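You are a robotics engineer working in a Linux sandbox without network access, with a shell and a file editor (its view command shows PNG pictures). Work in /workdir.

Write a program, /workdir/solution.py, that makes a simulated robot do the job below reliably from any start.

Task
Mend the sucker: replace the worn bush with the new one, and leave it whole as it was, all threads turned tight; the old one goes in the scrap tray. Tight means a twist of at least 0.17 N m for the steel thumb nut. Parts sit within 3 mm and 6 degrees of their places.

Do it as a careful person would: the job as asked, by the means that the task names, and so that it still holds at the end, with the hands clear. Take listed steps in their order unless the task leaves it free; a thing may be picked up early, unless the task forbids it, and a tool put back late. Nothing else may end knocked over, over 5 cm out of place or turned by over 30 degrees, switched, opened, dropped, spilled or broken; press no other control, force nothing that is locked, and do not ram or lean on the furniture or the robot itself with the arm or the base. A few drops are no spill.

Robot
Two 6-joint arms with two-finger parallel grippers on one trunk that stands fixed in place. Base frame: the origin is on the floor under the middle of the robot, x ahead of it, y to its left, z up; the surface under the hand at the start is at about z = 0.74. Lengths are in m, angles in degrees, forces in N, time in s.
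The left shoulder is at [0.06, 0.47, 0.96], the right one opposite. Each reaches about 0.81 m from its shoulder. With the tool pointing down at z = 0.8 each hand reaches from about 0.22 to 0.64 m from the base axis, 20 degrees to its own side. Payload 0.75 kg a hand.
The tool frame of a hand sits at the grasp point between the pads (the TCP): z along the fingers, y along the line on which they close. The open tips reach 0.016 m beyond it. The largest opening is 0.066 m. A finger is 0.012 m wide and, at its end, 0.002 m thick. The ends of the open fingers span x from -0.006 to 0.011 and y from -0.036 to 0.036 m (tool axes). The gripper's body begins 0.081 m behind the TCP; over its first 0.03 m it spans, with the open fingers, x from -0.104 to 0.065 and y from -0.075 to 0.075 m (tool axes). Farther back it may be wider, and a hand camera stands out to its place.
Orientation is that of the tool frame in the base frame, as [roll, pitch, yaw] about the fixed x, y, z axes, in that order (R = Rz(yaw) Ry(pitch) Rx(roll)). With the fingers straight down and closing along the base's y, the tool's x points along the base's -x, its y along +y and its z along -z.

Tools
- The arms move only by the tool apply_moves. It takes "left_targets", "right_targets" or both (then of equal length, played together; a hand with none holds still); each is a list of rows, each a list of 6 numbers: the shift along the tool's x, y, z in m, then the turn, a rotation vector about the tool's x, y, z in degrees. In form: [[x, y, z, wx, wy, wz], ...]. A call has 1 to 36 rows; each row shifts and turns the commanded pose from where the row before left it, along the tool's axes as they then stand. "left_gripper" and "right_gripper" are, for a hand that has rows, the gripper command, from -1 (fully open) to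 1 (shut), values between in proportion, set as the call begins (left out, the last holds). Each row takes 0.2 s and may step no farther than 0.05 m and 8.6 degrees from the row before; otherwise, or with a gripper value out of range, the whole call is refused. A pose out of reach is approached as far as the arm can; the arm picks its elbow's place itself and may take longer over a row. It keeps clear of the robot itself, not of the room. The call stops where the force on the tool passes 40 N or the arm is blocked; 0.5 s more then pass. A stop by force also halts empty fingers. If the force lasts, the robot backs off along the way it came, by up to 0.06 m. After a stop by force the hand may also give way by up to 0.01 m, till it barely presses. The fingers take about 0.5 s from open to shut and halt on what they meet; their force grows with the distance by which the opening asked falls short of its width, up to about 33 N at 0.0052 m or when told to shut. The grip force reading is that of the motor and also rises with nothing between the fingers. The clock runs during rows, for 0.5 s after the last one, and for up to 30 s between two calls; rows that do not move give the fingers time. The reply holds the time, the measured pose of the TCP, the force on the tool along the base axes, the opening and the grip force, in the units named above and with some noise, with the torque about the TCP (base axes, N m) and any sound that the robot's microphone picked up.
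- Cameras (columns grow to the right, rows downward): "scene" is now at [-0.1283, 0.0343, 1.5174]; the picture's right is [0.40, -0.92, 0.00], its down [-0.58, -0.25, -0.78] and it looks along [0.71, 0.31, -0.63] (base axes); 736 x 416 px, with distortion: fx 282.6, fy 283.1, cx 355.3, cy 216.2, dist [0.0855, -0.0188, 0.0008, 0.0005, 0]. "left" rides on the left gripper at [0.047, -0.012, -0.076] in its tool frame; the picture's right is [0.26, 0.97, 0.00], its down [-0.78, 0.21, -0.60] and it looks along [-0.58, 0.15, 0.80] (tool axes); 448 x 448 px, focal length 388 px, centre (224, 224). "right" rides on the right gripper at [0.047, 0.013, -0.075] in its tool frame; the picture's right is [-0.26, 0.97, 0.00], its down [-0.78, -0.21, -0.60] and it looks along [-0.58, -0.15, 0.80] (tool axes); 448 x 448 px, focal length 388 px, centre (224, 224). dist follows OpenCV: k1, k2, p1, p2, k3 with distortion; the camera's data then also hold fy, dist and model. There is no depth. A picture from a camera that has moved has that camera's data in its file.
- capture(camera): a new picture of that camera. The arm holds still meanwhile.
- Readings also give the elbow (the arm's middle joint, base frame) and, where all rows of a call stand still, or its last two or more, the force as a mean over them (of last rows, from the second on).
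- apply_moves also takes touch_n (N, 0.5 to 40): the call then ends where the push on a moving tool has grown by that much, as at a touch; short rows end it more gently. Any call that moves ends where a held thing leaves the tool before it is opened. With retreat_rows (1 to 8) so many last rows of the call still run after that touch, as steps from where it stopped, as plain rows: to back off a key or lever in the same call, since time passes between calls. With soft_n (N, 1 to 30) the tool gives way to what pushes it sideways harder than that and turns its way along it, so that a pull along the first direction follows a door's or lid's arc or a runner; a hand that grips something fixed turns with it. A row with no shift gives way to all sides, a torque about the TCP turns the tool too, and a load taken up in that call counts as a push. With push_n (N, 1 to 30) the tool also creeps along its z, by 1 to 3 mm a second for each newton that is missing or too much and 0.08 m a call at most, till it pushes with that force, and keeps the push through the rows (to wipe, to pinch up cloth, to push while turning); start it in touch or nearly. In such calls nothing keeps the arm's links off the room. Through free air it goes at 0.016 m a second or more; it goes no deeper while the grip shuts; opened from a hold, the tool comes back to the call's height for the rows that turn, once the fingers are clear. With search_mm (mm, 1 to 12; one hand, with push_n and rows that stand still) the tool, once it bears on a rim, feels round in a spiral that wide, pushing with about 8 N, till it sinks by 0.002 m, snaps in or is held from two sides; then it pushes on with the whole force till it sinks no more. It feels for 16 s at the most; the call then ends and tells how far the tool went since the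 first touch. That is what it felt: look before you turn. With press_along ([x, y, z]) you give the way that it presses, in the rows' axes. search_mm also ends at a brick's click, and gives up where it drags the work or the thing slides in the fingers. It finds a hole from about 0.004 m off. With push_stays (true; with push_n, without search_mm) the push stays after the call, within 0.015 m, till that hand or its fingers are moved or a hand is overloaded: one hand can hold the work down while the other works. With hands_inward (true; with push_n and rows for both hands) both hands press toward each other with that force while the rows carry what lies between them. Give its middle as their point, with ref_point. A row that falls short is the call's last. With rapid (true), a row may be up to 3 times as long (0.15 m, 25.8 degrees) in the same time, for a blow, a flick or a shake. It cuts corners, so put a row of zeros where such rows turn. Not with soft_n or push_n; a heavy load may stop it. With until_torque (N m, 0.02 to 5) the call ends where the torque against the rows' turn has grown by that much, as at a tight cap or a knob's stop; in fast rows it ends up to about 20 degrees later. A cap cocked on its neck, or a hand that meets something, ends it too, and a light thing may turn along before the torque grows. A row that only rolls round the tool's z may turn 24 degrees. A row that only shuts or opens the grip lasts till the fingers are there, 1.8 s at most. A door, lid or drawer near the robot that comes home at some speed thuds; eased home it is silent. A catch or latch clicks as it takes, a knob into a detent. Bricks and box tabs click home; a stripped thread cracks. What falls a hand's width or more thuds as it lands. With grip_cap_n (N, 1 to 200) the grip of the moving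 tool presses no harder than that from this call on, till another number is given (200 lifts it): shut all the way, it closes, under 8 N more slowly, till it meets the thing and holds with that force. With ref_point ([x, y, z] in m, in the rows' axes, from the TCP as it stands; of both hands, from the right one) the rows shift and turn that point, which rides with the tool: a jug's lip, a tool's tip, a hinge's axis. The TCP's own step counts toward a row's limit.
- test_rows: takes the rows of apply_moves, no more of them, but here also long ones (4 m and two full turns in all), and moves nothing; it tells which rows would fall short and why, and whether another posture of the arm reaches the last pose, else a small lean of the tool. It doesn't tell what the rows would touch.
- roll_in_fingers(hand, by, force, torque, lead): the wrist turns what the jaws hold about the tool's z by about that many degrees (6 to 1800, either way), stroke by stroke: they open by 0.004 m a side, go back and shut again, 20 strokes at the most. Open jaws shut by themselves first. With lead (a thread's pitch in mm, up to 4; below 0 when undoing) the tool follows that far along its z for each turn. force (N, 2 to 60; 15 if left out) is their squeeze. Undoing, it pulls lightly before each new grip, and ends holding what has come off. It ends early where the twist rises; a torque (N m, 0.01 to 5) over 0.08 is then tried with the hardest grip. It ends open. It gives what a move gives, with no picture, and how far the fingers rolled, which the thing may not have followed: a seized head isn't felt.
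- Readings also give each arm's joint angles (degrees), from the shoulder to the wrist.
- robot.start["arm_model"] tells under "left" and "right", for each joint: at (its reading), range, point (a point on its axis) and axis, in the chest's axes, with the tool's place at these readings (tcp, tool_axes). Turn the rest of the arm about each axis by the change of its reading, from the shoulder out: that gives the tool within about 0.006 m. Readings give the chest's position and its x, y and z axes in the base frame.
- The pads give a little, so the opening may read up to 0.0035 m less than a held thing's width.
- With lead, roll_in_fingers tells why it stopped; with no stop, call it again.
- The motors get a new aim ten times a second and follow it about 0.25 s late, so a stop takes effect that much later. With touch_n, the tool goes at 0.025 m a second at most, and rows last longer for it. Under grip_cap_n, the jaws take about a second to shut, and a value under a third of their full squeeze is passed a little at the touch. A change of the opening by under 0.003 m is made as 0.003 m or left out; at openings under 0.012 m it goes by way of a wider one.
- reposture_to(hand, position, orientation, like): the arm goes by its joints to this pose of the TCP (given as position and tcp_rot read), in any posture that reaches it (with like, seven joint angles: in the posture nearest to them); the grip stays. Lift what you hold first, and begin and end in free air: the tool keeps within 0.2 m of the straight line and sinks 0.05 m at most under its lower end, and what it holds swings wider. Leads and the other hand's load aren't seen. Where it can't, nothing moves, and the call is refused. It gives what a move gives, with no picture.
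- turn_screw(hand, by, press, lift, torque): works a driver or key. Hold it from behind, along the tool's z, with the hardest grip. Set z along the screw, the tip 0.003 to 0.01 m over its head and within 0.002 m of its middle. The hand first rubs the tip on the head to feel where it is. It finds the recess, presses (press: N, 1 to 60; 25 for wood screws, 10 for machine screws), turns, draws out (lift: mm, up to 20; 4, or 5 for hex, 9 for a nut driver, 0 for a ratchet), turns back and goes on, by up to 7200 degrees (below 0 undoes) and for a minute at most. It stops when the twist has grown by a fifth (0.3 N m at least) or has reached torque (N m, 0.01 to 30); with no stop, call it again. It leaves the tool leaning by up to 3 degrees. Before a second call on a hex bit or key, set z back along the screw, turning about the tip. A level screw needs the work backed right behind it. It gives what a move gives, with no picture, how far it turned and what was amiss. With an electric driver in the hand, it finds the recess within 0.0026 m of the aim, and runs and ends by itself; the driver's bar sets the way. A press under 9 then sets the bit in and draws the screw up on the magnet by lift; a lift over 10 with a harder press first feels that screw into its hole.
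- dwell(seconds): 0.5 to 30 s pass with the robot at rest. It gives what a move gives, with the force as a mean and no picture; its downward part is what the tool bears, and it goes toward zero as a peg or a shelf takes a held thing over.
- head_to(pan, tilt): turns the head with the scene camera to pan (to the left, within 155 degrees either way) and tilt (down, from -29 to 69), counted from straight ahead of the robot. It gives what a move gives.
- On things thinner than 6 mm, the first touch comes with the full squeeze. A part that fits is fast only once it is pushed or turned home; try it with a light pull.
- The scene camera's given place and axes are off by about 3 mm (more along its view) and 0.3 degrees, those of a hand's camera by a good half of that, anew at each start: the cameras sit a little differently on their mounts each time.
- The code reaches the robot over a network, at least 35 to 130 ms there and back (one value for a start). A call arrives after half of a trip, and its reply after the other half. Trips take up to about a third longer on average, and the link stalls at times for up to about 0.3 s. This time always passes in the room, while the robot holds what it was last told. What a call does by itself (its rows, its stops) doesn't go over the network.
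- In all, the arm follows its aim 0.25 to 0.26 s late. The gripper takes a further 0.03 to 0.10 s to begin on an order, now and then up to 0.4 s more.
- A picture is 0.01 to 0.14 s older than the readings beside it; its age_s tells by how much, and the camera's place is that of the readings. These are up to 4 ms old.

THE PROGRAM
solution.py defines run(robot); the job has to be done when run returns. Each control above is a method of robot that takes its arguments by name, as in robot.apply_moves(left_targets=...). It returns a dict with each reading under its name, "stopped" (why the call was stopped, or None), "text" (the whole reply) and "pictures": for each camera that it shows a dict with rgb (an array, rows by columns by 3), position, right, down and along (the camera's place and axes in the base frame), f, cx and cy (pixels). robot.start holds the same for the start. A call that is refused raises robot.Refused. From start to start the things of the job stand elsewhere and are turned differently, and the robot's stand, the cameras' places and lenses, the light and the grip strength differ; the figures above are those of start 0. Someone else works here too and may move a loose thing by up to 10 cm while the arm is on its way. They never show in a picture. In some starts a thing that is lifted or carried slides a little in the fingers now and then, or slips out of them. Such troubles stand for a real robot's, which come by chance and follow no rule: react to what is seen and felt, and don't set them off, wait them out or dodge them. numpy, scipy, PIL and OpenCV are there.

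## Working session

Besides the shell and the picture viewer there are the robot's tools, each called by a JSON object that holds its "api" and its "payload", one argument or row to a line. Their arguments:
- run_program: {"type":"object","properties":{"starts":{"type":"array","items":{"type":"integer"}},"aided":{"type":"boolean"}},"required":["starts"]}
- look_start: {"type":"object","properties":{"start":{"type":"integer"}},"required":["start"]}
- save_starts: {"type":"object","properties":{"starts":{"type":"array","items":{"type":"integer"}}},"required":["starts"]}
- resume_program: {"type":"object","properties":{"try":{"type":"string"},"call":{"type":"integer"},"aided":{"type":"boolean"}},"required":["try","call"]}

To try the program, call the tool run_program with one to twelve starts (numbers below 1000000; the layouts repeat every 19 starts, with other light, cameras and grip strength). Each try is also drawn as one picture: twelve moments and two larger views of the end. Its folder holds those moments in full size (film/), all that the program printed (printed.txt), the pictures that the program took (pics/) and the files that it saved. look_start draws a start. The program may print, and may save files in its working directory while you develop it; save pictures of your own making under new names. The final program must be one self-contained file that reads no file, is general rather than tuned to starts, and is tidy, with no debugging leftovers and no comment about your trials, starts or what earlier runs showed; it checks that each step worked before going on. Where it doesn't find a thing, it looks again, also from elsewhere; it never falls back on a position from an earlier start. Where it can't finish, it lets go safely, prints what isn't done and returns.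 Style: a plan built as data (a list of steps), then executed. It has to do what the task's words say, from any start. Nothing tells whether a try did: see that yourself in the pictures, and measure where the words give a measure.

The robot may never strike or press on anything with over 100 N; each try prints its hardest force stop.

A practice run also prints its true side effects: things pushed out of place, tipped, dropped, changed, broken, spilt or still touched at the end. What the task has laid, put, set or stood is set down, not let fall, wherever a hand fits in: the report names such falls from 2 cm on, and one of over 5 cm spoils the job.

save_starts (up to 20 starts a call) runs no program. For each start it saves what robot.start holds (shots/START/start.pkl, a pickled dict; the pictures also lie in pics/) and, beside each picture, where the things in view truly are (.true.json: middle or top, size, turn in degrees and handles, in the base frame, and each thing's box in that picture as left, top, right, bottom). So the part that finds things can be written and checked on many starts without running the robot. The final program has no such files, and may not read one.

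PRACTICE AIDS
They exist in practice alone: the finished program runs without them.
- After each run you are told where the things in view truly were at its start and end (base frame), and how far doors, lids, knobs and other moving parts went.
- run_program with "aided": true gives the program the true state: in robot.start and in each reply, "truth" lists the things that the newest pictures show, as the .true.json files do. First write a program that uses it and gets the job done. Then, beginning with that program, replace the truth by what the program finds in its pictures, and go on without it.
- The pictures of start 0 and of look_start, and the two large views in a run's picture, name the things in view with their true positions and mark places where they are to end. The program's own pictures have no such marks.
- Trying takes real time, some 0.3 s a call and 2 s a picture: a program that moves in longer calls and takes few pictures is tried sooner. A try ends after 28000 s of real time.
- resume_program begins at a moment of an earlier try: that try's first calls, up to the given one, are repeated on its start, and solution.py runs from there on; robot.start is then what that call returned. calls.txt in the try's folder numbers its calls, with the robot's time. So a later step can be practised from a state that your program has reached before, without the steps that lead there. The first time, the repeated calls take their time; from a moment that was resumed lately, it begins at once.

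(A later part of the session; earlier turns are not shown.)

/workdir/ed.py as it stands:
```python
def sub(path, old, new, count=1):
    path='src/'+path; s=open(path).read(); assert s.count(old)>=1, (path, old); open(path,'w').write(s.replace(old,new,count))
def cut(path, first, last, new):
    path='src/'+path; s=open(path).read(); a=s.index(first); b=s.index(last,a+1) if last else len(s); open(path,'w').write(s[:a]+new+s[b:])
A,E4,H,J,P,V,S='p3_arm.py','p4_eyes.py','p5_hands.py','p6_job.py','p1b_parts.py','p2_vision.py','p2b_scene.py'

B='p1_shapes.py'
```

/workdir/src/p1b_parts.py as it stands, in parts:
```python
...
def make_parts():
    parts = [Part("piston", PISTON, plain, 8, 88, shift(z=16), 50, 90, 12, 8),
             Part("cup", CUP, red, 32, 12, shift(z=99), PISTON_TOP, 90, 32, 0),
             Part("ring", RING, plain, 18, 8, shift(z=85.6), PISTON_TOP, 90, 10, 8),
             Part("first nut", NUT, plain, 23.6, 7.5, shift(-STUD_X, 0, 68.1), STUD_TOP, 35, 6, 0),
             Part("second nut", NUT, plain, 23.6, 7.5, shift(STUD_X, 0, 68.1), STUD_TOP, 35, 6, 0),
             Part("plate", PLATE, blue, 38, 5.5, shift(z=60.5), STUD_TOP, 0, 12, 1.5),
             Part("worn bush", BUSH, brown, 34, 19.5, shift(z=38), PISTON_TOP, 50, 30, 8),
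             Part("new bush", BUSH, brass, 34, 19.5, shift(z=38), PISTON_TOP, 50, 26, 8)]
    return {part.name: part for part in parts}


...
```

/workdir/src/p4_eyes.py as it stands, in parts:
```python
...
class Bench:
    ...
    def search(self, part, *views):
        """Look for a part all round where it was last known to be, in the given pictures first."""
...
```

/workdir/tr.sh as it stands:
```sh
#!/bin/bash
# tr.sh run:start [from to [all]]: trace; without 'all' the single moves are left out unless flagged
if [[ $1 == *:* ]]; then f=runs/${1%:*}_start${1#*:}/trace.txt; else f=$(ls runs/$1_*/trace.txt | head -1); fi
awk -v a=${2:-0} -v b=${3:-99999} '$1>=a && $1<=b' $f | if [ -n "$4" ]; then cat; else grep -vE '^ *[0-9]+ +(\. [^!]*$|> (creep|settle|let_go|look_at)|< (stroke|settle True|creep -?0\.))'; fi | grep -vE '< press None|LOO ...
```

{"api": "run_program", "payload": {
  "starts": [19,20,22,24,26,28,29,32,34,35,36,37],
  "aided": true
}}

```text
start 19: the program ran to its end; ended at 1476 s after 1087 calls; force stops 0; side effects: none; picture: runs/049_start19/film.png
truly, at the start (base frame, m): new bush middle [0.333, 0.271, 0.755], turned 20.0 degrees; blue cover plate middle [0.509, 0.255, 0.804], turned -45.0 degrees; steel thumb nut middle [0.477, 0.286, 0.814], turned -45.0 degrees; steel thumb nut middle [0.541, 0.223, 0.814], turned -45.0 degrees; red sucker cup middle [0.509, 0.255, 0.847], turned -45.0 degrees; worn bush middle [0.509, 0.255, 0.793], turned -45.0 degrees; scrap tray top [0.516, -0.134, 0.744], turned -56.0 degrees; scrap tray middle [0.516, -0.134, 0.752], turned -56.0 degrees
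truly, at the end (base frame, m): sucker piston middle [0.509, 0.255, 0.802], turned -46.0 degrees; new bush middle [0.51, 0.255, 0.793], turned 32.0 degrees; blue cover plate middle [0.51, 0.254, 0.804], turned -44.0 degrees; white spacer ring middle [0.509, 0.254, 0.832], turned -167.0 degrees; steel thumb nut middle [0.477, 0.286, 0.814], turned -15.0 degrees; steel thumb nut middle [0.541, 0.223, 0.814], turned -80.0 degrees; red sucker cup middle [0.509, 0.255, 0.847], turned -49.0 degrees; worn bush middle [0.518, -0.135, 0.759], turned -100.0 degrees; scrap tray top [0.516, -0.134, 0.744], turned -56.0 degrees; scrap tray middle [0.516, -0.134, 0.752], turned -56.0 degrees
[419] scrap worn bush: drop
[558] put on plate: drop
[888] put on ring: drop
The sucker is mended, and the worn bush is in the scrap tray.

calls 1087 pictures 148 real 1446 clock 1475.8

start 20: the program ran to its end; ended at 835 s after 595 calls; force stops 0; side effects: none; picture: runs/049_start20/film.png
truly, at the start (base frame, m): sucker piston middle [0.54, 0.17, 0.802], turned -90.0 degrees; new bush middle [0.515, 0.053, 0.755], turned 96.0 degrees; blue cover plate middle [0.54, 0.17, 0.804], turned -90.0 degrees; white spacer ring middle [0.54, 0.17, 0.832], turned -90.0 degrees; steel thumb nut middle [0.54, 0.215, 0.814], turned -90.0 degrees; steel thumb nut middle [0.54, 0.125, 0.814], turned -90.0 degrees; red sucker cup middle [0.54, 0.17, 0.847], turned -90.0 degrees; worn bush middle [0.54, 0.17, 0.793], turned -90.0 degrees; scrap tray top [0.27, -0.11, 0.744], turned -101.0 degrees; scrap tray middle [0.27, -0.11, 0.752], turned -101.0 degrees
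truly, at the end (base frame, m): sucker piston middle [0.541, 0.173, 0.803], turned -90.0 degrees; new bush middle [0.515, 0.053, 0.755], turned 96.0 degrees; blue cover plate middle [0.488, 0.359, 0.744], turned -16.0 degrees; white spacer ring middle [0.41, 0.18, 0.746], turned -104.0 degrees; steel thumb nut middle [0.365, 0.233, 0.746], turned -70.0 degrees; steel thumb nut middle [0.394, 0.295, 0.746], turned -43.0 degrees; red sucker cup middle [0.436, 0.242, 0.748], turned -89.0 degrees; worn bush middle [0.254, -0.111, 0.759], turned -108.0 degrees; scrap tray top [0.245, -0.114, 0.744], turned -94.0 degrees; scrap tray middle [0.245, -0.114, 0.752], turned -94.0 degrees
[429] take off plate: drop
[463] scrap worn bush: the part has left the fingers
[481] scrap worn bush: drop
[571] press piston: the piston is not to be seen
[576] press piston: the piston is not to be seen
[581] press piston: the piston is not to be seen
[586] press piston: the piston is not to be seen
[591] press piston: the piston is not to be seen
Not done: press piston, put on new bush, put on plate, screw on second nut, screw on first nut, tighten second nut, tighten first nut, put on ring, snap on cup, stand clear

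calls 595 pictures 68 real 885 clock 834.5

start 22: the program ran to its end; ended at 1657 s after 1191 calls; force stops 4, the hardest at 40 N; side effects: none; picture: runs/049_start22/film.png
truly, at the start (base frame, m): sucker piston middle [0.54, 0.12, 0.802], turned -90.0 degrees; new bush middle [0.574, 0.238, 0.755], turned -24.0 degrees; blue cover plate middle [0.54, 0.12, 0.804], turned -90.0 degrees; white spacer ring middle [0.54, 0.12, 0.832], turned -90.0 degrees; steel thumb nut middle [0.54, 0.165, 0.814], turned -90.0 degrees; steel thumb nut middle [0.54, 0.075, 0.814], turned -90.0 degrees; red sucker cup middle [0.54, 0.12, 0.847], turned -90.0 degrees; worn bush middle [0.54, 0.12, 0.793], turned -90.0 degrees; scrap tray top [0.27, -0.16, 0.744], turned -101.0 degrees; scrap tray middle [0.27, -0.16, 0.752], turned -101.0 degrees
truly, at the end (base frame, m): sucker piston middle [0.54, 0.12, 0.802], turned -92.0 degrees; new bush middle [0.54, 0.12, 0.793], turned -2.0 degrees; blue cover plate middle [0.54, 0.12, 0.804], turned -89.0 degrees; white spacer ring middle [0.54, 0.12, 0.832], turned -91.0 degrees; steel thumb nut middle [0.54, 0.165, 0.814], turned -125.0 degrees; steel thumb nut middle [0.54, 0.075, 0.814], turned -115.0 degrees; red sucker cup middle [0.54, 0.12, 0.847], turned -90.0 degrees; worn bush middle [0.269, -0.161, 0.759], turned -107.0 degrees; scrap tray top [0.27, -0.16, 0.744], turned -101.0 degrees; scrap tray middle [0.27, -0.16, 0.752], turned -101.0 degrees
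[31] take off cup: drop
[403] unscrew second nut: the part has left the fingers
[556] scrap worn bush: drop
[655] put on plate: drop
[731] screw on second nut: drop
The sucker is mended, and the worn bush is in the scrap tray.

calls 1191 pictures 134 real 1625 clock 1657.4

start 24: the program ran to its end; ended at 1547 s after 1093 calls; force stops 0; side effects: none; picture: runs/049_start24/film.png
truly, at the start (base frame, m): new bush middle [0.608, 0.408, 0.755], turned 48.0 degrees; blue cover plate middle [0.54, 0.17, 0.804], turned -90.0 degrees; steel thumb nut middle [0.54, 0.215, 0.814], turned -90.0 degrees; steel thumb nut middle [0.54, 0.125, 0.814], turned -90.0 degrees; red sucker cup middle [0.54, 0.17, 0.847], turned -90.0 degrees; worn bush middle [0.54, 0.17, 0.793], turned -90.0 degrees; scrap tray top [0.27, -0.11, 0.744], turned -101.0 degrees; scrap tray middle [0.27, -0.11, 0.752], turned -101.0 degrees
truly, at the end (base frame, m): sucker piston middle [0.541, 0.169, 0.803], turned -86.0 degrees; new bush middle [0.541, 0.169, 0.793], turned 18.0 degrees; blue cover plate middle [0.541, 0.17, 0.804], turned -90.0 degrees; white spacer ring middle [0.543, 0.169, 0.832], turned -90.0 degrees; steel thumb nut middle [0.54, 0.215, 0.814], turned -131.0 degrees; steel thumb nut middle [0.54, 0.125, 0.814], turned -107.0 degrees; red sucker cup middle [0.542, 0.169, 0.848], turned -112.0 degrees; worn bush middle [0.267, -0.107, 0.759], turned -162.0 degrees; scrap tray top [0.27, -0.11, 0.744], turned -101.0 degrees; scrap tray middle [0.27, -0.11, 0.752], turned -101.0 degrees
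[438] scrap worn bush: drop
[853] screw on first nut: the fingers have come off the first nut
[972] snap on cup: drop
The sucker is mended, and the worn bush is in the scrap tray.

calls 1093 pictures 138 real 1599 clock 1547.0

start 26: the program ran to its end; ended at 1521 s after 1110 calls; force stops 2, the hardest at 40 N; side effects: none; picture: runs/049_start26/film.png
truly, at the start (base frame, m): new bush middle [0.596, 0.139, 0.755], turned 74.0 degrees; blue cover plate middle [0.54, 0.17, 0.804], turned -90.0 degrees; steel thumb nut middle [0.54, 0.215, 0.814], turned -90.0 degrees; steel thumb nut middle [0.54, 0.125, 0.814], turned -90.0 degrees; red sucker cup middle [0.54, 0.17, 0.847], turned -90.0 degrees; scrap tray top [0.27, -0.11, 0.744], turned -101.0 degrees; scrap tray middle [0.27, -0.11, 0.752], turned -101.0 degrees
truly, at the end (base frame, m): sucker piston middle [0.541, 0.169, 0.803], turned -92.0 degrees; new bush middle [0.54, 0.17, 0.793], turned 35.0 degrees; blue cover plate middle [0.541, 0.17, 0.804], turned 90.0 degrees; white spacer ring middle [0.542, 0.169, 0.832], turned 44.0 degrees; steel thumb nut middle [0.54, 0.215, 0.814], turned -130.0 degrees; steel thumb nut middle [0.54, 0.125, 0.814], turned -65.0 degrees; red sucker cup middle [0.541, 0.169, 0.848], turned -93.0 degrees; worn bush middle [0.273, -0.109, 0.759], turned -114.0 degrees; scrap tray top [0.27, -0.11, 0.744], turned -101.0 degrees; scrap tray middle [0.27, -0.11, 0.752], turned -101.0 degrees
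[66] take off ring: drop
[444] take off plate: drop
[591] put on plate: drop
[612] put on plate: the fingers missed the plate
The sucker is mended, and the worn bush is in the scrap tray.

calls 1110 pictures 127 real 1520 clock 1521.4

start 28: the program ran to its end; ended at 1531 s after 1196 calls; force stops 2, the hardest at 40 N; side effects: none; picture: runs/049_start28/film.png
truly, at the start (base frame, m): sucker piston middle [0.58, 0.255, 0.802], turned -45.0 degrees; new bush middle [0.372, 0.324, 0.755], turned 66.0 degrees; blue cover plate middle [0.58, 0.255, 0.804], turned -45.0 degrees; white spacer ring middle [0.58, 0.255, 0.832], turned -45.0 degrees; steel thumb nut middle [0.548, 0.286, 0.814], turned -45.0 degrees; steel thumb nut middle [0.612, 0.223, 0.814], turned -45.0 degrees; red sucker cup middle [0.58, 0.255, 0.847], turned -45.0 degrees; worn bush middle [0.58, 0.255, 0.793], turned -45.0 degrees; scrap tray top [0.587, -0.134, 0.744], turned -56.0 degrees; scrap tray middle [0.587, -0.134, 0.752], turned -56.0 degrees
truly, at the end (base frame, m): sucker piston middle [0.58, 0.255, 0.802], turned -33.0 degrees; new bush middle [0.58, 0.255, 0.793], turned 69.0 degrees; blue cover plate middle [0.579, 0.254, 0.804], turned -45.0 degrees; white spacer ring middle [0.579, 0.255, 0.832], turned -44.0 degrees; steel thumb nut middle [0.548, 0.286, 0.814], turned -80.0 degrees; steel thumb nut middle [0.612, 0.223, 0.814], turned -64.0 degrees; red sucker cup middle [0.58, 0.255, 0.847], turned -45.0 degrees; worn bush middle [0.58, -0.134, 0.759], turned -25.0 degrees; scrap tray top [0.587, -0.134, 0.744], turned -56.0 degrees; scrap tray middle [0.587, -0.134, 0.752], turned -56.0 degrees
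[464] unscrew second nut: drop
[524] scrap worn bush: drop
The sucker is mended, and the worn bush is in the scrap tray.

calls 1196 pictures 129 real 1605 clock 1531.4

start 29: the program ran to its end; ended at 1526 s after 1092 calls; force stops 1, the hardest at 40 N; side effects: none; picture: runs/049_start29/film.png
truly, at the start (base frame, m): new bush middle [0.644, 0.201, 0.755], turned 26.0 degrees; blue cover plate middle [0.54, 0.17, 0.804], turned -90.0 degrees; steel thumb nut middle [0.54, 0.215, 0.814], turned -90.0 degrees; steel thumb nut middle [0.54, 0.125, 0.814], turned -90.0 degrees; red sucker cup middle [0.54, 0.17, 0.847], turned -90.0 degrees; worn bush middle [0.54, 0.17, 0.793], turned -90.0 degrees; scrap tray top [0.27, -0.11, 0.744], turned -101.0 degrees; scrap tray middle [0.27, -0.11, 0.752], turned -101.0 degrees
truly, at the end (base frame, m): sucker piston middle [0.541, 0.17, 0.803], turned -89.0 degrees; new bush middle [0.54, 0.17, 0.793], turned -19.0 degrees; blue cover plate middle [0.539, 0.171, 0.804], turned -90.0 degrees; white spacer ring middle [0.542, 0.17, 0.832], turned -72.0 degrees; steel thumb nut middle [0.54, 0.215, 0.814], turned -126.0 degrees; steel thumb nut middle [0.54, 0.125, 0.814], turned -156.0 degrees; red sucker cup middle [0.542, 0.17, 0.848], turned -90.0 degrees; worn bush middle [0.266, -0.107, 0.759], turned -18.0 degrees; scrap tray top [0.249, -0.107, 0.744], turned -96.0 degrees; scrap tray middle [0.249, -0.107, 0.752], turned -96.0 degrees
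[435] scrap worn bush: drop
[648] screw on second nut: drop
[943] put on ring: drop
The sucker is mended, and the worn bush is in the scrap tray.

calls 1092 pictures 144 real 1563 clock 1526.2

start 32: the program ran to its end; ended at 1590 s after 1189 calls; force stops 1, the hardest at 40 N; side effects: none; picture: runs/049_start32/film.png
truly, at the start (base frame, m): new bush middle [0.492, 0.171, 0.755], turned -142.0 degrees; blue cover plate middle [0.59, 0.22, 0.804], turned -90.0 degrees; steel thumb nut middle [0.59, 0.265, 0.814], turned -90.0 degrees; steel thumb nut middle [0.59, 0.175, 0.814], turned -90.0 degrees; red sucker cup middle [0.59, 0.22, 0.847], turned -90.0 degrees; worn bush middle [0.59, 0.22, 0.793], turned -90.0 degrees; scrap tray top [0.32, -0.06, 0.744], turned -101.0 degrees; scrap tray middle [0.32, -0.06, 0.752], turned -101.0 degrees
truly, at the end (base frame, m): sucker piston middle [0.59, 0.22, 0.802], turned -87.0 degrees; new bush middle [0.59, 0.22, 0.793], turned -144.0 degrees; blue cover plate middle [0.59, 0.22, 0.804], turned -89.0 degrees; white spacer ring middle [0.59, 0.22, 0.832], turned -138.0 degrees; steel thumb nut middle [0.59, 0.265, 0.814], turned -49.0 degrees; steel thumb nut middle [0.59, 0.175, 0.814], turned -106.0 degrees; red sucker cup middle [0.59, 0.22, 0.847], turned -89.0 degrees; worn bush middle [0.321, -0.059, 0.759], turned -141.0 degrees; scrap tray top [0.32, -0.06, 0.744], turned -101.0 degrees; scrap tray middle [0.32, -0.06, 0.752], turned -101.0 degrees
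[516] scrap worn bush: drop
[583] put on new bush: drop
[1066] put on ring: drop
The sucker is mended, and the worn bush is in the scrap tray.

calls 1189 pictures 126 real 1626 clock 1589.8

start 34: the program ran to its end; ended at 1386 s after 1203 calls; force stops 0; side effects: none; picture: runs/049_start34/film.png
truly, at the start (base frame, m): new bush middle [0.605, 0.105, 0.755], turned -56.0 degrees; blue cover plate middle [0.54, 0.17, 0.804], turned -90.0 degrees; steel thumb nut middle [0.54, 0.215, 0.814], turned -90.0 degrees; steel thumb nut middle [0.54, 0.125, 0.814], turned -90.0 degrees; red sucker cup middle [0.54, 0.17, 0.847], turned -90.0 degrees; scrap tray top [0.27, -0.11, 0.744], turned -101.0 degrees; scrap tray middle [0.27, -0.11, 0.752], turned -101.0 degrees
truly, at the end (base frame, m): sucker piston middle [0.542, 0.171, 0.803], turned -84.0 degrees; new bush middle [0.541, 0.171, 0.797], turned 175.0 degrees; blue cover plate middle [0.539, 0.169, 0.815], turned 90.0 degrees; white spacer ring middle [0.409, 0.175, 0.746], turned -106.0 degrees; steel thumb nut middle [0.363, 0.237, 0.746], turned -81.0 degrees; red sucker cup middle [0.433, 0.24, 0.748], turned -89.0 degrees; worn bush middle [0.278, -0.12, 0.759], turned -121.0 degrees; scrap tray top [0.27, -0.11, 0.744], turned -101.0 degrees; scrap tray middle [0.27, -0.11, 0.752], turned -101.0 degrees
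[262] unscrew first nut: drop
[338] unscrew second nut: the part has left the fingers
[436] take off plate: drop
[475] scrap worn bush: drop
[521] put on new bush: drop
[546] put on new bush: the fingers could not be put round the new bush
[766] put on plate: the plate does not go home
[874] put on plate: the plate does not go home
[982] put on plate: the plate does not go home
[1085] put on plate: the plate does not go home
[1196] put on plate: the plate does not go home
Not done: put on plate, screw on second nut, screw on first nut, tighten second nut, tighten first nut, put on ring, snap on cup, stand clear

calls 1203 pictures 142 real 1576 clock 1385.8

start 35: the program ran to its end; ended at 2269 s after 1084 calls; force stops 1, the hardest at 40 N; side effects: none; picture: runs/049_start35/film.png
truly, at the start (base frame, m): new bush middle [0.457, 0.131, 0.755], turned 26.0 degrees; blue cover plate middle [0.54, 0.12, 0.804], turned -90.0 degrees; white spacer ring middle [0.54, 0.12, 0.832], turned -90.0 degrees; steel thumb nut middle [0.54, 0.165, 0.814], turned -90.0 degrees; steel thumb nut middle [0.54, 0.075, 0.814], turned -90.0 degrees; red sucker cup middle [0.54, 0.12, 0.847], turned -90.0 degrees; worn bush middle [0.54, 0.12, 0.793], turned -90.0 degrees; scrap tray top [0.27, -0.16, 0.744], turned -101.0 degrees; scrap tray middle [0.27, -0.16, 0.752], turned -101.0 degrees
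truly, at the end (base frame, m): sucker piston middle [0.539, 0.12, 0.803], turned -99.0 degrees; new bush middle [0.457, 0.131, 0.755], turned 26.0 degrees; blue cover plate middle [0.534, 0.121, 0.82], turned -77.0 degrees; white spacer ring middle [0.373, 0.169, 0.746], turned -97.0 degrees; steel thumb nut middle [0.479, 0.261, 0.746], turned -41.0 degrees; steel thumb nut middle [0.364, 0.241, 0.746], turned 10.0 degrees; red sucker cup middle [0.428, 0.215, 0.748], turned -89.0 degrees; worn bush middle [0.539, 0.12, 0.793], turned -94.0 degrees; scrap tray top [0.27, -0.16, 0.744], turned -101.0 degrees; scrap tray middle [0.27, -0.16, 0.752], turned -101.0 degrees
[454] unscrew second nut: the part has left the fingers
take off plate: row 1 steps farther than a row can; nothing moved
[750] scrap worn bush: the worn bush is nowhere to be seen
[933] scrap worn bush: the worn bush is nowhere to be seen
[982] scrap worn bush: the worn bush is nowhere to be seen
[1031] scrap worn bush: the worn bush is nowhere to be seen
[1080] scrap worn bush: the worn bush is nowhere to be seen
Not done: scrap worn bush, press piston, put on new bush, put on plate, screw on second nut, screw on first nut, tighten second nut, tighten first nut, put on ring, snap on cup, stand clear

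calls 1084 pictures 289 real 2111 clock 2269.4

start 36: the program ran to its end; ended at 1442 s after 976 calls; force stops 4, the hardest at 48 N; side effects: none; picture: runs/049_start36/film.png
truly, at the start (base frame, m): sucker piston middle [0.54, 0.17, 0.802], turned -90.0 degrees; new bush middle [0.621, 0.075, 0.755], turned 72.0 degrees; blue cover plate middle [0.54, 0.17, 0.804], turned -90.0 degrees; white spacer ring middle [0.54, 0.17, 0.832], turned -90.0 degrees; steel thumb nut middle [0.54, 0.215, 0.814], turned -90.0 degrees; steel thumb nut middle [0.54, 0.125, 0.814], turned -90.0 degrees; red sucker cup middle [0.54, 0.17, 0.847], turned -90.0 degrees; worn bush middle [0.54, 0.17, 0.793], turned -90.0 degrees; scrap tray top [0.487, 0.043, 0.744], turned -56.0 degrees; scrap tray middle [0.487, 0.043, 0.752], turned -56.0 degrees
truly, at the end (base frame, m): 
[30] take off cup: drop
[631] screw on second nut: drop
[755] screw on second nut: the part has left the fingers
[912] screw on first nut: drop
[958] screw on first nut: the part has left the fingers
[965] screw on first nut: the left hand was stopped on its way
[969] screw on first nut: the left hand was stopped on its way
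[973] screw on first nut: the left hand was stopped on its way
Not done: screw on first nut, tighten second nut, tighten first nut, put on ring, snap on cup, stand clear

calls 976 pictures 115 real 1390 clock 1441.8

start 37: the program ran to its end; ended at 2731 s after 1464 calls; force stops 3, the hardest at 40 N; side effects: lifter ring on the floor; lifter bush old was dropped, not set down; picture: runs/049_start37/film.png
truly, at the start (base frame, m): sucker piston middle [0.54, 0.17, 0.802], turned -90.0 degrees; new bush middle [0.609, 0.305, 0.755], turned 20.0 degrees; blue cover plate middle [0.54, 0.17, 0.804], turned -90.0 degrees; white spacer ring middle [0.54, 0.17, 0.832], turned -90.0 degrees; steel thumb nut middle [0.54, 0.215, 0.814], turned -90.0 degrees; steel thumb nut middle [0.54, 0.125, 0.814], turned -90.0 degrees; red sucker cup middle [0.54, 0.17, 0.847], turned -90.0 degrees; worn bush middle [0.54, 0.17, 0.793], turned -90.0 degrees; scrap tray top [0.27, -0.11, 0.744], turned -101.0 degrees; scrap tray middle [0.27, -0.11, 0.752], turned -101.0 degrees
truly, at the end (base frame, m): sucker piston middle [0.539, 0.17, 0.803], turned -81.0 degrees; new bush middle [0.54, 0.17, 0.793], turned -3.0 degrees; blue cover plate middle [0.54, 0.17, 0.804], turned -90.0 degrees; steel thumb nut middle [0.54, 0.215, 0.814], turned -128.0 degrees; steel thumb nut middle [0.54, 0.125, 0.814], turned -79.0 degrees; red sucker cup middle [0.433, 0.239, 0.752], turned -82.0 degrees; worn bush middle [0.274, -0.104, 0.759], turned -119.0 degrees; scrap tray top [0.27, -0.11, 0.744], turned -101.0 degrees; scrap tray middle [0.27, -0.11, 0.752], turned -101.0 degrees
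[47] take off cup: the cup does not come off
[98] take off ring: drop
[487] scrap worn bush: drop
[638] put on plate: drop
[1122] put on ring: the ring is nowhere to be seen
[1278] put on ring: the ring is nowhere to be seen
[1352] put on ring: the ring is nowhere to be seen
[1400] put on ring: the ring is nowhere to be seen
[1460] put on ring: the ring is nowhere to be seen
Not done: put on ring, snap on cup, stand clear

calls 1464 pictures 300 real 2565 clock 2730.8
```

```bash
cd /workdir && ./tr.sh 049:22 392 408 all | cut -c1-135 | grep -v "> creep"; ./tr.sh 049:34 330 343 all | cut -c1-135| grep -v "> creep"; ./tr.sh 049:35 446 459 all | cut -c1-135| grep -v "> creep"
```

```text
393 pads [44 0.1 77.9] hd -85 lag [0 0.5 -0.4 -0.1 0.4 0.2] eff 4.0 w 32.9 g 0 F [18 -13 -2] Tz -0.06 tw -0.01 
394 pads [44.6 -0.9 77.1] hd -25 lag [0 0.3 0.2 -0.2 -0.2 -1.3] eff 2.6 w 22.9 g 33 F [18 -15 -1] Tz -0.01 tw -0.15 
394 < stroke 30 -30 rose -0.8 rise 6.0
395 pads [44.7 -0.9 77] hd -25 lag [0 0.3 0.3 -0.2 -0.3 -1.1] eff 2.2 w 22.9 g 33 F [15 -12 -0] Tz -0.06 tw -0.16 
396 > draw_off second nut 1
397 foot [45.4 -0.2 74.2] hd -25 lag [0 0.9 0.6 -0.5 0 -0.1] eff 7.0 w 22.9 g 33 F [-4 4 -6] Tz 0.05 tw -0.03 
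398 foot [45.2 -0.4 74.6] hd -25 lag [0 2.2 1.4 -0.7 0.4 -0.3] eff 16.2 w 22.9 g 34 F [-17 13 -18] Tz -0.04 tw -0.06 
399 foot [45.2 -0.6 75.5] hd -25 lag [0 3 2.1 -0.9 0.6 -0.3] eff 22.6 w 22.9 g 33 F [-3 3 -21] Tz -0.03 tw -0.08 
400 foot [45.4 0.6 81.1] hd -25 lag [-0.1 3.2 1 -1 1.7 -0.2] eff 24.0 w 22.6 g 32 F [-14 12 -23] Tz -0.04 tw -0.08 
400 < creep 1.45
401 < see_held second nut 0.20/67 MISSED moved [0 0 0] [0 0 0] foot [46.2 0.3 80.3] tilt 5.6 | true [45 0] foot 74 tilt 0 yaw -162
401 < sight 0.56/273 corr [-0.3 -0.8 -0.8] [0.1 -0.2 -0.1]
401 > park
401 < free_spot @[-77.7 -175.3 0]
401 > set_down @[-77.7 -175.3 0]
401 < stance (-41.92,12)
403 foot [47.1 13.5 126.9] hd -24 lag [0 0 -0.4 0 0.4 -0] eff -0.0 w 0.0 g 26 F [14 -11 2] Tz -0.05 tw -0.01 
403 < set_down RAISED Slip the part has left the fingers
403 < park RAISED Slip the part has left the fingers
403 STEP RAISED the part has left the fingers
403 > recover
405 pads [45.9 12 129.7] hd -24 lag [0 0 0 -0.1 0.1 0.1] eff 0.1 w 14.9 g 0 F [0 2 -2] Tz 0.0 tw -0.01 
406 pads [46.6 12.4 163.3] hd -24 lag [0 -0.5 0 0.1 0.3 -0.2] eff -3.8 w 14.9 g 0 F [-18 14 -4] Tz 0.01 tw -0.01 
406 > retrieve second nut
406 > look_at [539.44 76.92 808.1] 150 0
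407 pads [27.2 -26.8 136] hd -39 lag [-0.1 0.9 -0.3 0 0.1 0.2] eff 7.2 w 66.0 g 0 F [22 -18 -1] Tz 0.01 tw 0.03 
408 < sight 0.68/475 corr [-0.5 0 -0.5] [0.1 -0.2 -0.1]
408 < locate second nut True 0.63/112 foot [46.2 0.6 72.2] mid [46.1 0.5] tilt 1.6 | true [45 0] foot 74 tilt 0 yaw -162
408 ##### unscrew second nut
408 > reach_for second nut
330 > draw_off second nut 1
331 foot [45.4 -0.7 74] hd -26 lag [-0.1 0.9 0.7 -0.7 -0.1 -0.3] eff 7.1 w 23.0 g 33 F [-11 6 -12] Tz 0.04 tw -0.04 
332 foot [45.4 -0.8 76.3] hd -26 lag [-0.3 2 1.2 -0.7 0.6 -0.4] eff 15.3 w 22.8 g 33 F [1 1 -16] Tz -0.08 tw 0.00 
333 foot [45.4 -0.9 76.5] hd -26 lag [-0.4 2.6 1.7 -0.6 0.4 -0.5] eff 20.5 w 22.8 g 33 F [2 -1 -21] Tz -0.01 tw 0.04 
334 foot [45.3 -1 77] hd -26 lag [-0.5 2.9 2 -0.8 0.5 -0.5] eff 22.8 w 22.8 g 33 F [-8 7 -24] Tz 0.04 tw 0.05 
335 foot [45.3 -0.7 78.5] hd -26 lag [-0.5 3 1.8 -0.8 0.7 -0.4] eff 23.3 w 22.5 g 33 F [-8 6 -25] Tz 0.08 tw 0.08 
336 foot [45.5 -0.6 79.5] hd -26 lag [-0.6 3.1 1.7 -0.6 0.8 -0.4] eff 24.1 w 22.3 g 33 F [-9 8 -24] Tz 0.06 tw 0.08 
338 foot [59 4.8 109.7] hd -26 lag [0 0 0.1 0 0 -0] eff -0.3 w 0.0 g 25 F [3 -3 -1] Tz 0.04 tw 0.02 
338 < creep RAISED Slip the part has left the fingers
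338 < draw_off RAISED Slip the part has left the fingers
338 STEP RAISED the part has left the fingers
338 > recover
340 pads [58.2 5.4 118.6] hd -26 lag [0 0 0 0 0 0] eff 0.0 w 15.0 g 0 F [8 -6 -1] Tz 0.01 tw 0.01 
341 pads [58 5.9 149.4] hd -25 lag [0 0.9 -0.2 0.1 0.3 -0.1] eff 7.0 w 15.0 g 0 F [-2 2 -6] Tz 0.04 tw 0.04 
341 > retrieve second nut
341 > look_at [539.04 128.54 808.1] 150 0
342 pads [33.2 -25.1 151.6] hd -35 lag [-0.1 -1 0.7 0 -0.2 -0] eff -8.6 w 66.0 g 0 F [-18 12 -3] Tz 0.03 tw 0.02 
343 < sight 0.60/627 corr [-1 -1 -1] [0 -0.5 0.2]
343 < locate second nut True 0.76/111 foot [45.8 0.4 71.8] mid [45.7 0.3] tilt 1.0 | true [45 0] foot 74 tilt 0 yaw 136
343 ##### unscrew second nut
343 > reach_for second nut
446 foot [45.6 -1 76.1] hd -26 lag [-0.1 4.2 3 -0.8 -0.1 -0.6] eff 31.3 w 22.5 g 32 F [13 -11 -7] Tz 0.02 tw -0.03 
447 foot [45.8 -1 77.2] hd -26 lag [-0.2 5.6 3.4 -1 0.7 -0.6] eff 41.8 w 22.5 g 33 F [-12 10 -21] Tz -0.04 tw -0.08 
448 foot [45.5 -1.2 77.3] hd -26 lag [-0.2 3.7 2.6 -0.5 0.1 -0.7] eff 27.9 w 22.4 g 33 F [12 -9 -6] Tz 0.04 tw -0.00 
449 foot [45.6 -1.2 77.3] hd -26 lag [-0.1 5.1 3.3 -1.1 0.5 -0.4] eff 37.7 w 22.4 g 33 F [-2 2 -16] Tz 0.0 tw -0.02 
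450 foot [45.6 -1.1 77.3] hd -26 lag [-0.1 4.6 2.9 -0.9 0.5 -0.5] eff 34.5 w 22.4 g 33 F [-2 3 -12] Tz -0.01 tw -0.03 
451 foot [45.8 -1 77.4] hd -26 lag [-0.2 5.2 3.2 -1 0.6 -0.4] eff 39.0 w 22.4 g 33 F [-14 11 -18] Tz 0.02 tw -0.03 
452 foot [45.5 -1.2 77.3] hd -26 lag [-0.2 3.9 2.7 -0.7 0.2 -0.4] eff 29.4 w 22.4 g 33 F [19 -13 -3] Tz 0.01 tw 0.01 
454 foot [52.8 4.4 96.2] hd -26 lag [0 -0.1 0.4 0 -0.3 0] eff -0.7 w 0.0 g 26 F [17 -14 0] Tz -0.04 tw 0.00 
454 < creep RAISED Slip the part has left the fingers
454 < draw_off RAISED Slip the part has left the fingers
454 STEP RAISED the part has left the fingers
454 > recover
456 pads [50.9 3.9 104] hd -26 lag [0 0.1 0.1 0 0.4 -0] eff 0.6 w 15.0 g 0 F [-13 11 -1] Tz 0.0 tw -0.01 
457 pads [52.7 3.5 149.6] hd -26 lag [0.1 0.9 -0.1 0.2 0.5 -0.2] eff 6.9 w 15.0 g 0 F [0 1 -6] Tz -0.04 tw -0.02 
457 > retrieve second nut
457 > look_at [545.94 72.87 808.1] 150 0
458 pads [26.4 -29 138.8] hd -39 lag [-0.1 0.9 -0.8 0 0.3 0.4] eff 6.8 w 66.0 g 0 F [19 -15 -1] Tz 0.03 tw 0.06 
459 < sight 0.57/477 corr [-1.9 -0.4 -0.7] [0.1 -0.5 0]
459 < locate second nut True 0.64/112 foot [46.3 0.6 71.7] mid [46.2 0.5] tilt 1.4 | true [45 0] foot 74 tilt 0 yaw -163
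459 ##### unscrew second nut
459 > reach_for second nut
```

```bash
cd /workdir && cat > t30.py <<'E'
import re,glob,sys
import numpy as np
ok=[];bad=[]
for f in sorted(sum((glob.glob(f'runs/{r}_*/trace.txt') for r in sys.argv[1:]),[])):
    cur=None;cnt={}
    for l in open(f):
        m=re.search(r'> draw_off (\w+) nut',l)
        if m: cur=dict(name=m[1],rows=[],n=l.split()[0]);cnt[m[1]]=cnt.get(m[1],0)+1;phase=0;continue
        if cur is None: continue
        m=re.search(r'foot \[(.*?)\].* eff (\S+) w (\S+).*F \[(.*?)\]',l)
        if m and phase==0: cur['rows'].append((float(m[1].split()[2]),float(m[2]),float(m[4].split()[2])))
        if '< creep' in l: phase=1
        if '> park' in l or '< stroke' in l or 'STEP RAISED' in l:
            r=np.array(cur['rows']);(ok if '> park' in l else bad).append((f[5:-10].replace('_start',':'),cur['n'],cur['name'][0],cnt[cur['name']],r[:,1].max(),r[:,2].min(),round(r[-1,0]-r[0,0],1),len(r)));cur=None
print(len(ok),'free: max effort',np.percentile([x[4] for x in ok],[10,50,75,90,100]),'Fz',np.percentile([x[5] for x in ok],[90,50,25,10,0]),'tests',np.percentile([x[3] for x in ok],[10,50,90,100]))
print(len(bad),'held: max effort',np.percentile([x[4] for x in bad],[10,50,90,100]),'Fz',np.percentile([x[5] for x in bad],[90,50,10,0]),'rose',np.percentile([x[6] for x in bad],[10,50,90,100]))
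for x in sorted(ok,key=lambda x:-x[4])[:12]: print(*x,end=' | ')
print();print([ (x[2],x[3]) for x in ok])
E
python3 t30.py 048 049
```

```text
48 free: max effort [ 6.97   8.3    9.225 10.73  25.4  ] Fz [ -5.7  -7.   -8.   -8.  -25. ] tests [3.  3.  4.3 6. ]
106 held: max effort [23.4  23.9  25.05 48.6 ] Fz [-20. -24. -27. -28.] rose [ 0.1   1.25  3.7  35.7 ]
048:10 348 s 1 25.4 -25.0 5.2 7 | 048:3 388 s 2 24.0 -25.0 4.8 7 | 049:22 396 s 2 24.0 -23.0 6.9 4 | 048:13 268 f 3 11.1 -8.0 6.1 2 | 049:35 302 f 4 10.8 -7.0 7.9 2 | 049:22 437 s 4 10.7 -7.0 7.1 2 | 048:11 268 f 3 10.2 -6.0 5.4 2 | 049:26 406 s 5 10.0 -7.0 9.3 2 | 049:32 446 s 4 9.9 -6.0 14.1 2 | 049:26 266 f 3 9.6 -8.0 8.2 2 | 049:29 263 f 3 9.5 -8.0 5.7 2 | 049:37 412 s 3 9.3 -7.0 13.7 2 | 
[('f', 3), ('s', 3), ('f', 3), ('s', 1), ('s', 2), ('f', 3), ('s', 3), ('f', 3), ('s', 4), ('f', 3), ('s', 5), ('f', 4), ('s', 4), ('f', 3), ('s', 4), ('f', 3), ('s', 3), ('s', 4), ('f', 3), ('s', 2), ('s', 3), ('f', 3), ('s', 6), ('f', 4), ('s', 3), ('f', 3), ('s', 5), ('f', 3), ('s', 2), ('s', 4), ('f', 3), ('s', 3), ('f', 3), ('s', 5), ('f', 3), ('s', 3), ('f', 3), ('s', 3), ('f', 4), ('s', 4), ('f', 3), ('s', 4), ('f', 4), ('s', 3), ('f', 3), ('s', 6), ('f', 3), ('s', 3)]
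```

```bash
cd /workdir && python3 - <<'E'
from ed import *
sub(P,'STUD_TOP, 35, 6, 0)','STUD_TOP, 35, 2.5, 0)',2)
E
./tr.sh 049:20 455 578 | grep -E "piston|RAISED|scan.*True|DROP" | cut -c1-140; ./tr.sh 049:37 18 66 all | cut -c1-135 | head -50; python3 rf.py 049:20 110 571:PISTON 576:PISTON 571:BODY
```

```text
463 STEP RAISED the part has left the fingers
468 < scan worn bush True 0.63/260 foot [23.8 -5.5 49.2] mid [23.8 -5.5] tilt 0.3 | true [24 -6] foot 50 tilt 0
470 < scan worn bush True 0.62/210 foot [23.7 -6.4 50.3] mid [23.7 -6.4] tilt 0.2 | true [24 -6] foot 50 tilt 0
480 !! DROP worn bush
481 STEP RAISED drop
488 < scan worn bush True REST -132 0.63/269 foot [296.7 -205.5 -3] mid [296.5 -205.5] tilt 0.6 | true [299 -206] foot -9 tilt 134
491 < scan worn bush True REST -132 0.53/265 foot [298 -206.2 -1.3] mid [297.7 -206] tilt 1.2 | true [299 -206] foot -9 tilt 134
517 < scan worn bush True REST -90 0.76/271 foot [-203.7 -182.3 -2.4] mid [-203.7 -182.3] tilt 0.0 | true [-206 -179] foot -5 tilt 90
543 < scan worn bush True 0.75/211 foot [-67.9 -250.7 -0.6] mid [-67.9 -250.8] tilt 0.3 | true [-67 -250] foot 0 tilt 0
569 ##### press_piston
571 < locate piston False 0.23/212 foot [0.1 -0.1 16] mid [0.2 -0.2] tilt 0.2 | true [-3 1] foot 16 tilt 5
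571 STEP RAISED the piston is not to be seen
574 ##### press_piston
576 < locate piston False 0.24/213 foot [0.1 -0.1 16] mid [0.2 -0.2] tilt 0.2 | true [-3 1] foot 16 tilt 5
576 STEP RAISED the piston is not to be seen
18 pads [-1 -1.7 110.4] hd -33 lag [0 -0.4 -0.3 -0.2 0.2 0] eff -3.4 w 47.2 g 0 F [11 -6 3] Tz 0.0 tw -0.02 
18 < creep -0.53
18 > settle @[0.5 0.7 123]
19 pads [-1 -1.9 109.9] hd -33 lag [0 -0.4 -0.1 -0.2 0.5 0.1] eff -3.5 w 47.2 g 0 F [-10 7 -1] Tz -0.06 tw -0.03 
20 pads [0.9 -0.3 109.4] hd -33 lag [0 -0.5 0.1 0.1 0.1 -0] eff -3.8 w 47.2 g 0 F [7 -4 1] Tz 0.01 tw -0.00 
21 pads [1.6 -0.5 109.4] hd -33 lag [0.1 -0.5 0.1 -0.1 0 0.1] eff -4.1 w 29.6 g 33 F [6 -4 2] Tz 0.04 tw 0.01 
22 > draw_off cup
22 > creep @[1.9 0 144.7] force=32 stride=4 wiggle=0 near=2
23 foot [1.4 -1.4 100.7] hd -33 lag [0.1 0.8 0.3 0.2 0.1 0.1] eff 6.7 w 29.6 g 32 F [11 -7 -4] Tz 0.03 tw 0.00 
24 foot [1.5 -1.3 100.8] hd -33 lag [0.1 1.6 0.8 0.2 0.1 0.1] eff 13.4 w 29.6 g 33 F [12 -8 -10] Tz 0.0 tw 0.00 
25 foot [1.7 -1.2 101.2] hd -33 lag [0.2 2.8 1.4 0.3 0.2 0.2] eff 22.8 w 29.6 g 33 F [15 -11 -16] Tz 0.03 tw -0.01 
26 foot [2.3 -0.3 104.3] hd -33 lag [0.2 3.9 1.5 0.5 0.8 0.1] eff 31.9 w 29.6 g 32 F [14 -10 -23] Tz -0.05 tw -0.03 
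28 foot [2.2 -0.1 104.9] hd -33 lag [0 0 -0.1 0 0.1 -0] eff 0.3 w 29.6 g 33 F [-9 7 -4] Tz -0.06 tw -0.02 
28 < creep 17.05
28 > creep @[1.9 0 144.7] force=32 stride=4 wiggle=0 near=2
29 foot [2.2 -0.3 105.7] hd -33 lag [0.1 1.1 0 0.1 0.2 -0] eff 8.9 w 29.6 g 33 F [11 -7 -6] Tz 0.03 tw -0.00 
30 foot [2.4 -0.3 108.1] hd -32 lag [0.2 2.2 0.1 0.1 0.7 0.1] eff 17.6 w 29.6 g 33 F [11 -7 -10] Tz 0.01 tw -0.01 
31 foot [2.2 -0.2 108.5] hd -33 lag [0.2 3 0.2 0.2 0.6 0.1] eff 24.1 w 29.6 g 33 F [5 -4 -19] Tz 0.01 tw -0.01 
32 foot [2.4 -0.3 108.3] hd -33 lag [0.3 4.1 0.9 0.3 0.7 0.2] eff 33.4 w 29.6 g 33 F [14 -10 -24] Tz -0.02 tw -0.02 
34 foot [2.3 -0.4 108.4] hd -33 lag [0 -0.1 0.1 0 -0.1 0] eff -0.4 w 29.6 g 33 F [-10 7 -5] Tz -0.07 tw -0.02 
34 < creep 13.56
34 > creep @[1.9 0 144.7] force=32 stride=4 wiggle=0 near=2
35 foot [2.3 -0.5 108.3] hd -33 lag [0.1 1 0.6 0.1 -0.4 0] eff 8.2 w 29.6 g 32 F [22 -15 -6] Tz 0.01 tw -0.01 
36 foot [2.3 -0.7 108.3] hd -33 lag [0.2 2.3 1.1 0.2 -0.1 0] eff 19.0 w 29.6 g 33 F [23 -16 -15] Tz 0.06 tw 0.00 
37 ! apply_moves HEARD pop None None None clock 52.5
37 foot [2.6 1.7 112.8] hd -33 lag [0.3 3.6 0.9 0.1 0.6 0.1] eff 29.0 w 29.6 g 33 F [20 -14 -15] Tz 0.03 tw -0.03 !HEARD pop 
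38 foot [2.5 2 114.5] hd -33 lag [0.4 4.1 0.4 -0.4 0.4 0.1] eff 33.1 w 29.6 g 33 F [27 -18 -17] Tz -0.1 tw -0.10 
40 foot [2.2 1.4 114.4] hd -32 lag [0.1 -0.1 0.2 -0.1 0 0.1] eff -0.5 w 29.6 g 34 F [-7 5 -3] Tz 0.0 tw 0.01 
40 < creep 7.58
40 > creep @[1.9 0 121.6] force=1 near=1.50
41 foot [1.7 -1.3 109.4] hd -32 lag [0 -0.4 -0.2 0 0 0.2] eff -3.4 w 29.6 g 33 F [12 -7 3] Tz 0.03 tw 0.02 
42 foot [1.9 -1 108.4] hd -32 lag [-0.1 -0.3 -0.8 0.1 0.6 0.2] eff -2.6 w 29.6 g 33 F [12 -8 5] Tz -0.02 tw -0.00 
43 foot [2.2 -0.8 107.7] hd -32 lag [0 -0.8 -0.6 -0.1 0 0.3] eff -6.5 w 29.6 g 32 F [15 -10 10] Tz 0.05 tw 0.04 
44 foot [1.9 -1.1 106.8] hd -33 lag [0 -1.2 -0.6 -0.2 -0.2 0.1] eff -9.5 w 29.6 g 33 F [3 -2 8] Tz -0.03 tw -0.01 
45 foot [1.7 -1.6 105.2] hd -33 lag [0 -1.4 -0.5 -0.3 -0.5 0.1] eff -11.5 w 29.6 g 33 F [14 -9 12] Tz -0.01 tw -0.01 
46 foot [1.6 -1.6 105.1] hd -33 lag [0.1 -1.5 -0.4 -0.3 -0.4 0.1] eff -12.4 w 29.6 g 33 F [6 -5 10] Tz 0.01 tw -0.00 
47 foot [1.6 -1.6 105.1] hd -33 lag [0.1 -1.4 -0.3 -0.2 -0.3 0.1] eff -11.1 w 29.6 g 32 F [-11 7 6] Tz -0.05 tw -0.01 
47 < creep 6.19
47 STEP RAISED the cup does not come off
47 > recover
48 > let_go 0
50 pads [1.3 -1.9 115.8] hd -33 lag [0 0 0 0 0.2 -0] eff -0.2 w 46.8 g 0 F [-8 6 -3] Tz -0.02 tw -0.00 
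51 pads [1.3 -1.9 115.8] hd -33 lag [0 0 0 0 0.2 -0] eff -0.2 w 46.8 g 0 F [-8 6 -3] Tz -0.03 tw -0.01 
52 pads [0.8 -1.5 115.8] hd -33 lag [0 0 0 -0.2 0.2 0] eff -0.0 w 61.6 g 0 F [5 -3 -1] Tz 0.01 tw -0.01 
53 pads [0 -3.1 144.9] hd -33 lag [0 0.5 1.4 -0.1 -0.7 0.2] eff 4.4 w 61.6 g 0 F [1 0 -8] Tz -0.04 tw -0.01 
53 ##### take_off cup
53 > reach_for cup 0
54 pads [-0.5 -4.4 135.7] hd -33 lag [-0.1 -0.4 0.5 0.2 -0.4 0.1] eff -3.6 w 46.8 g 0 F [5 -3 1] Tz -0.03 tw -0.00 
55 < sight 0.70/542 corr [0.1 0.1 -0] [0 0 0.1]
55 < locate cup True 0.79/141 foot [0.9 -1.7 105.6] mid [1.1 -1.4] tilt 2.4 | true [1 -1] foot 105 tilt 1
```

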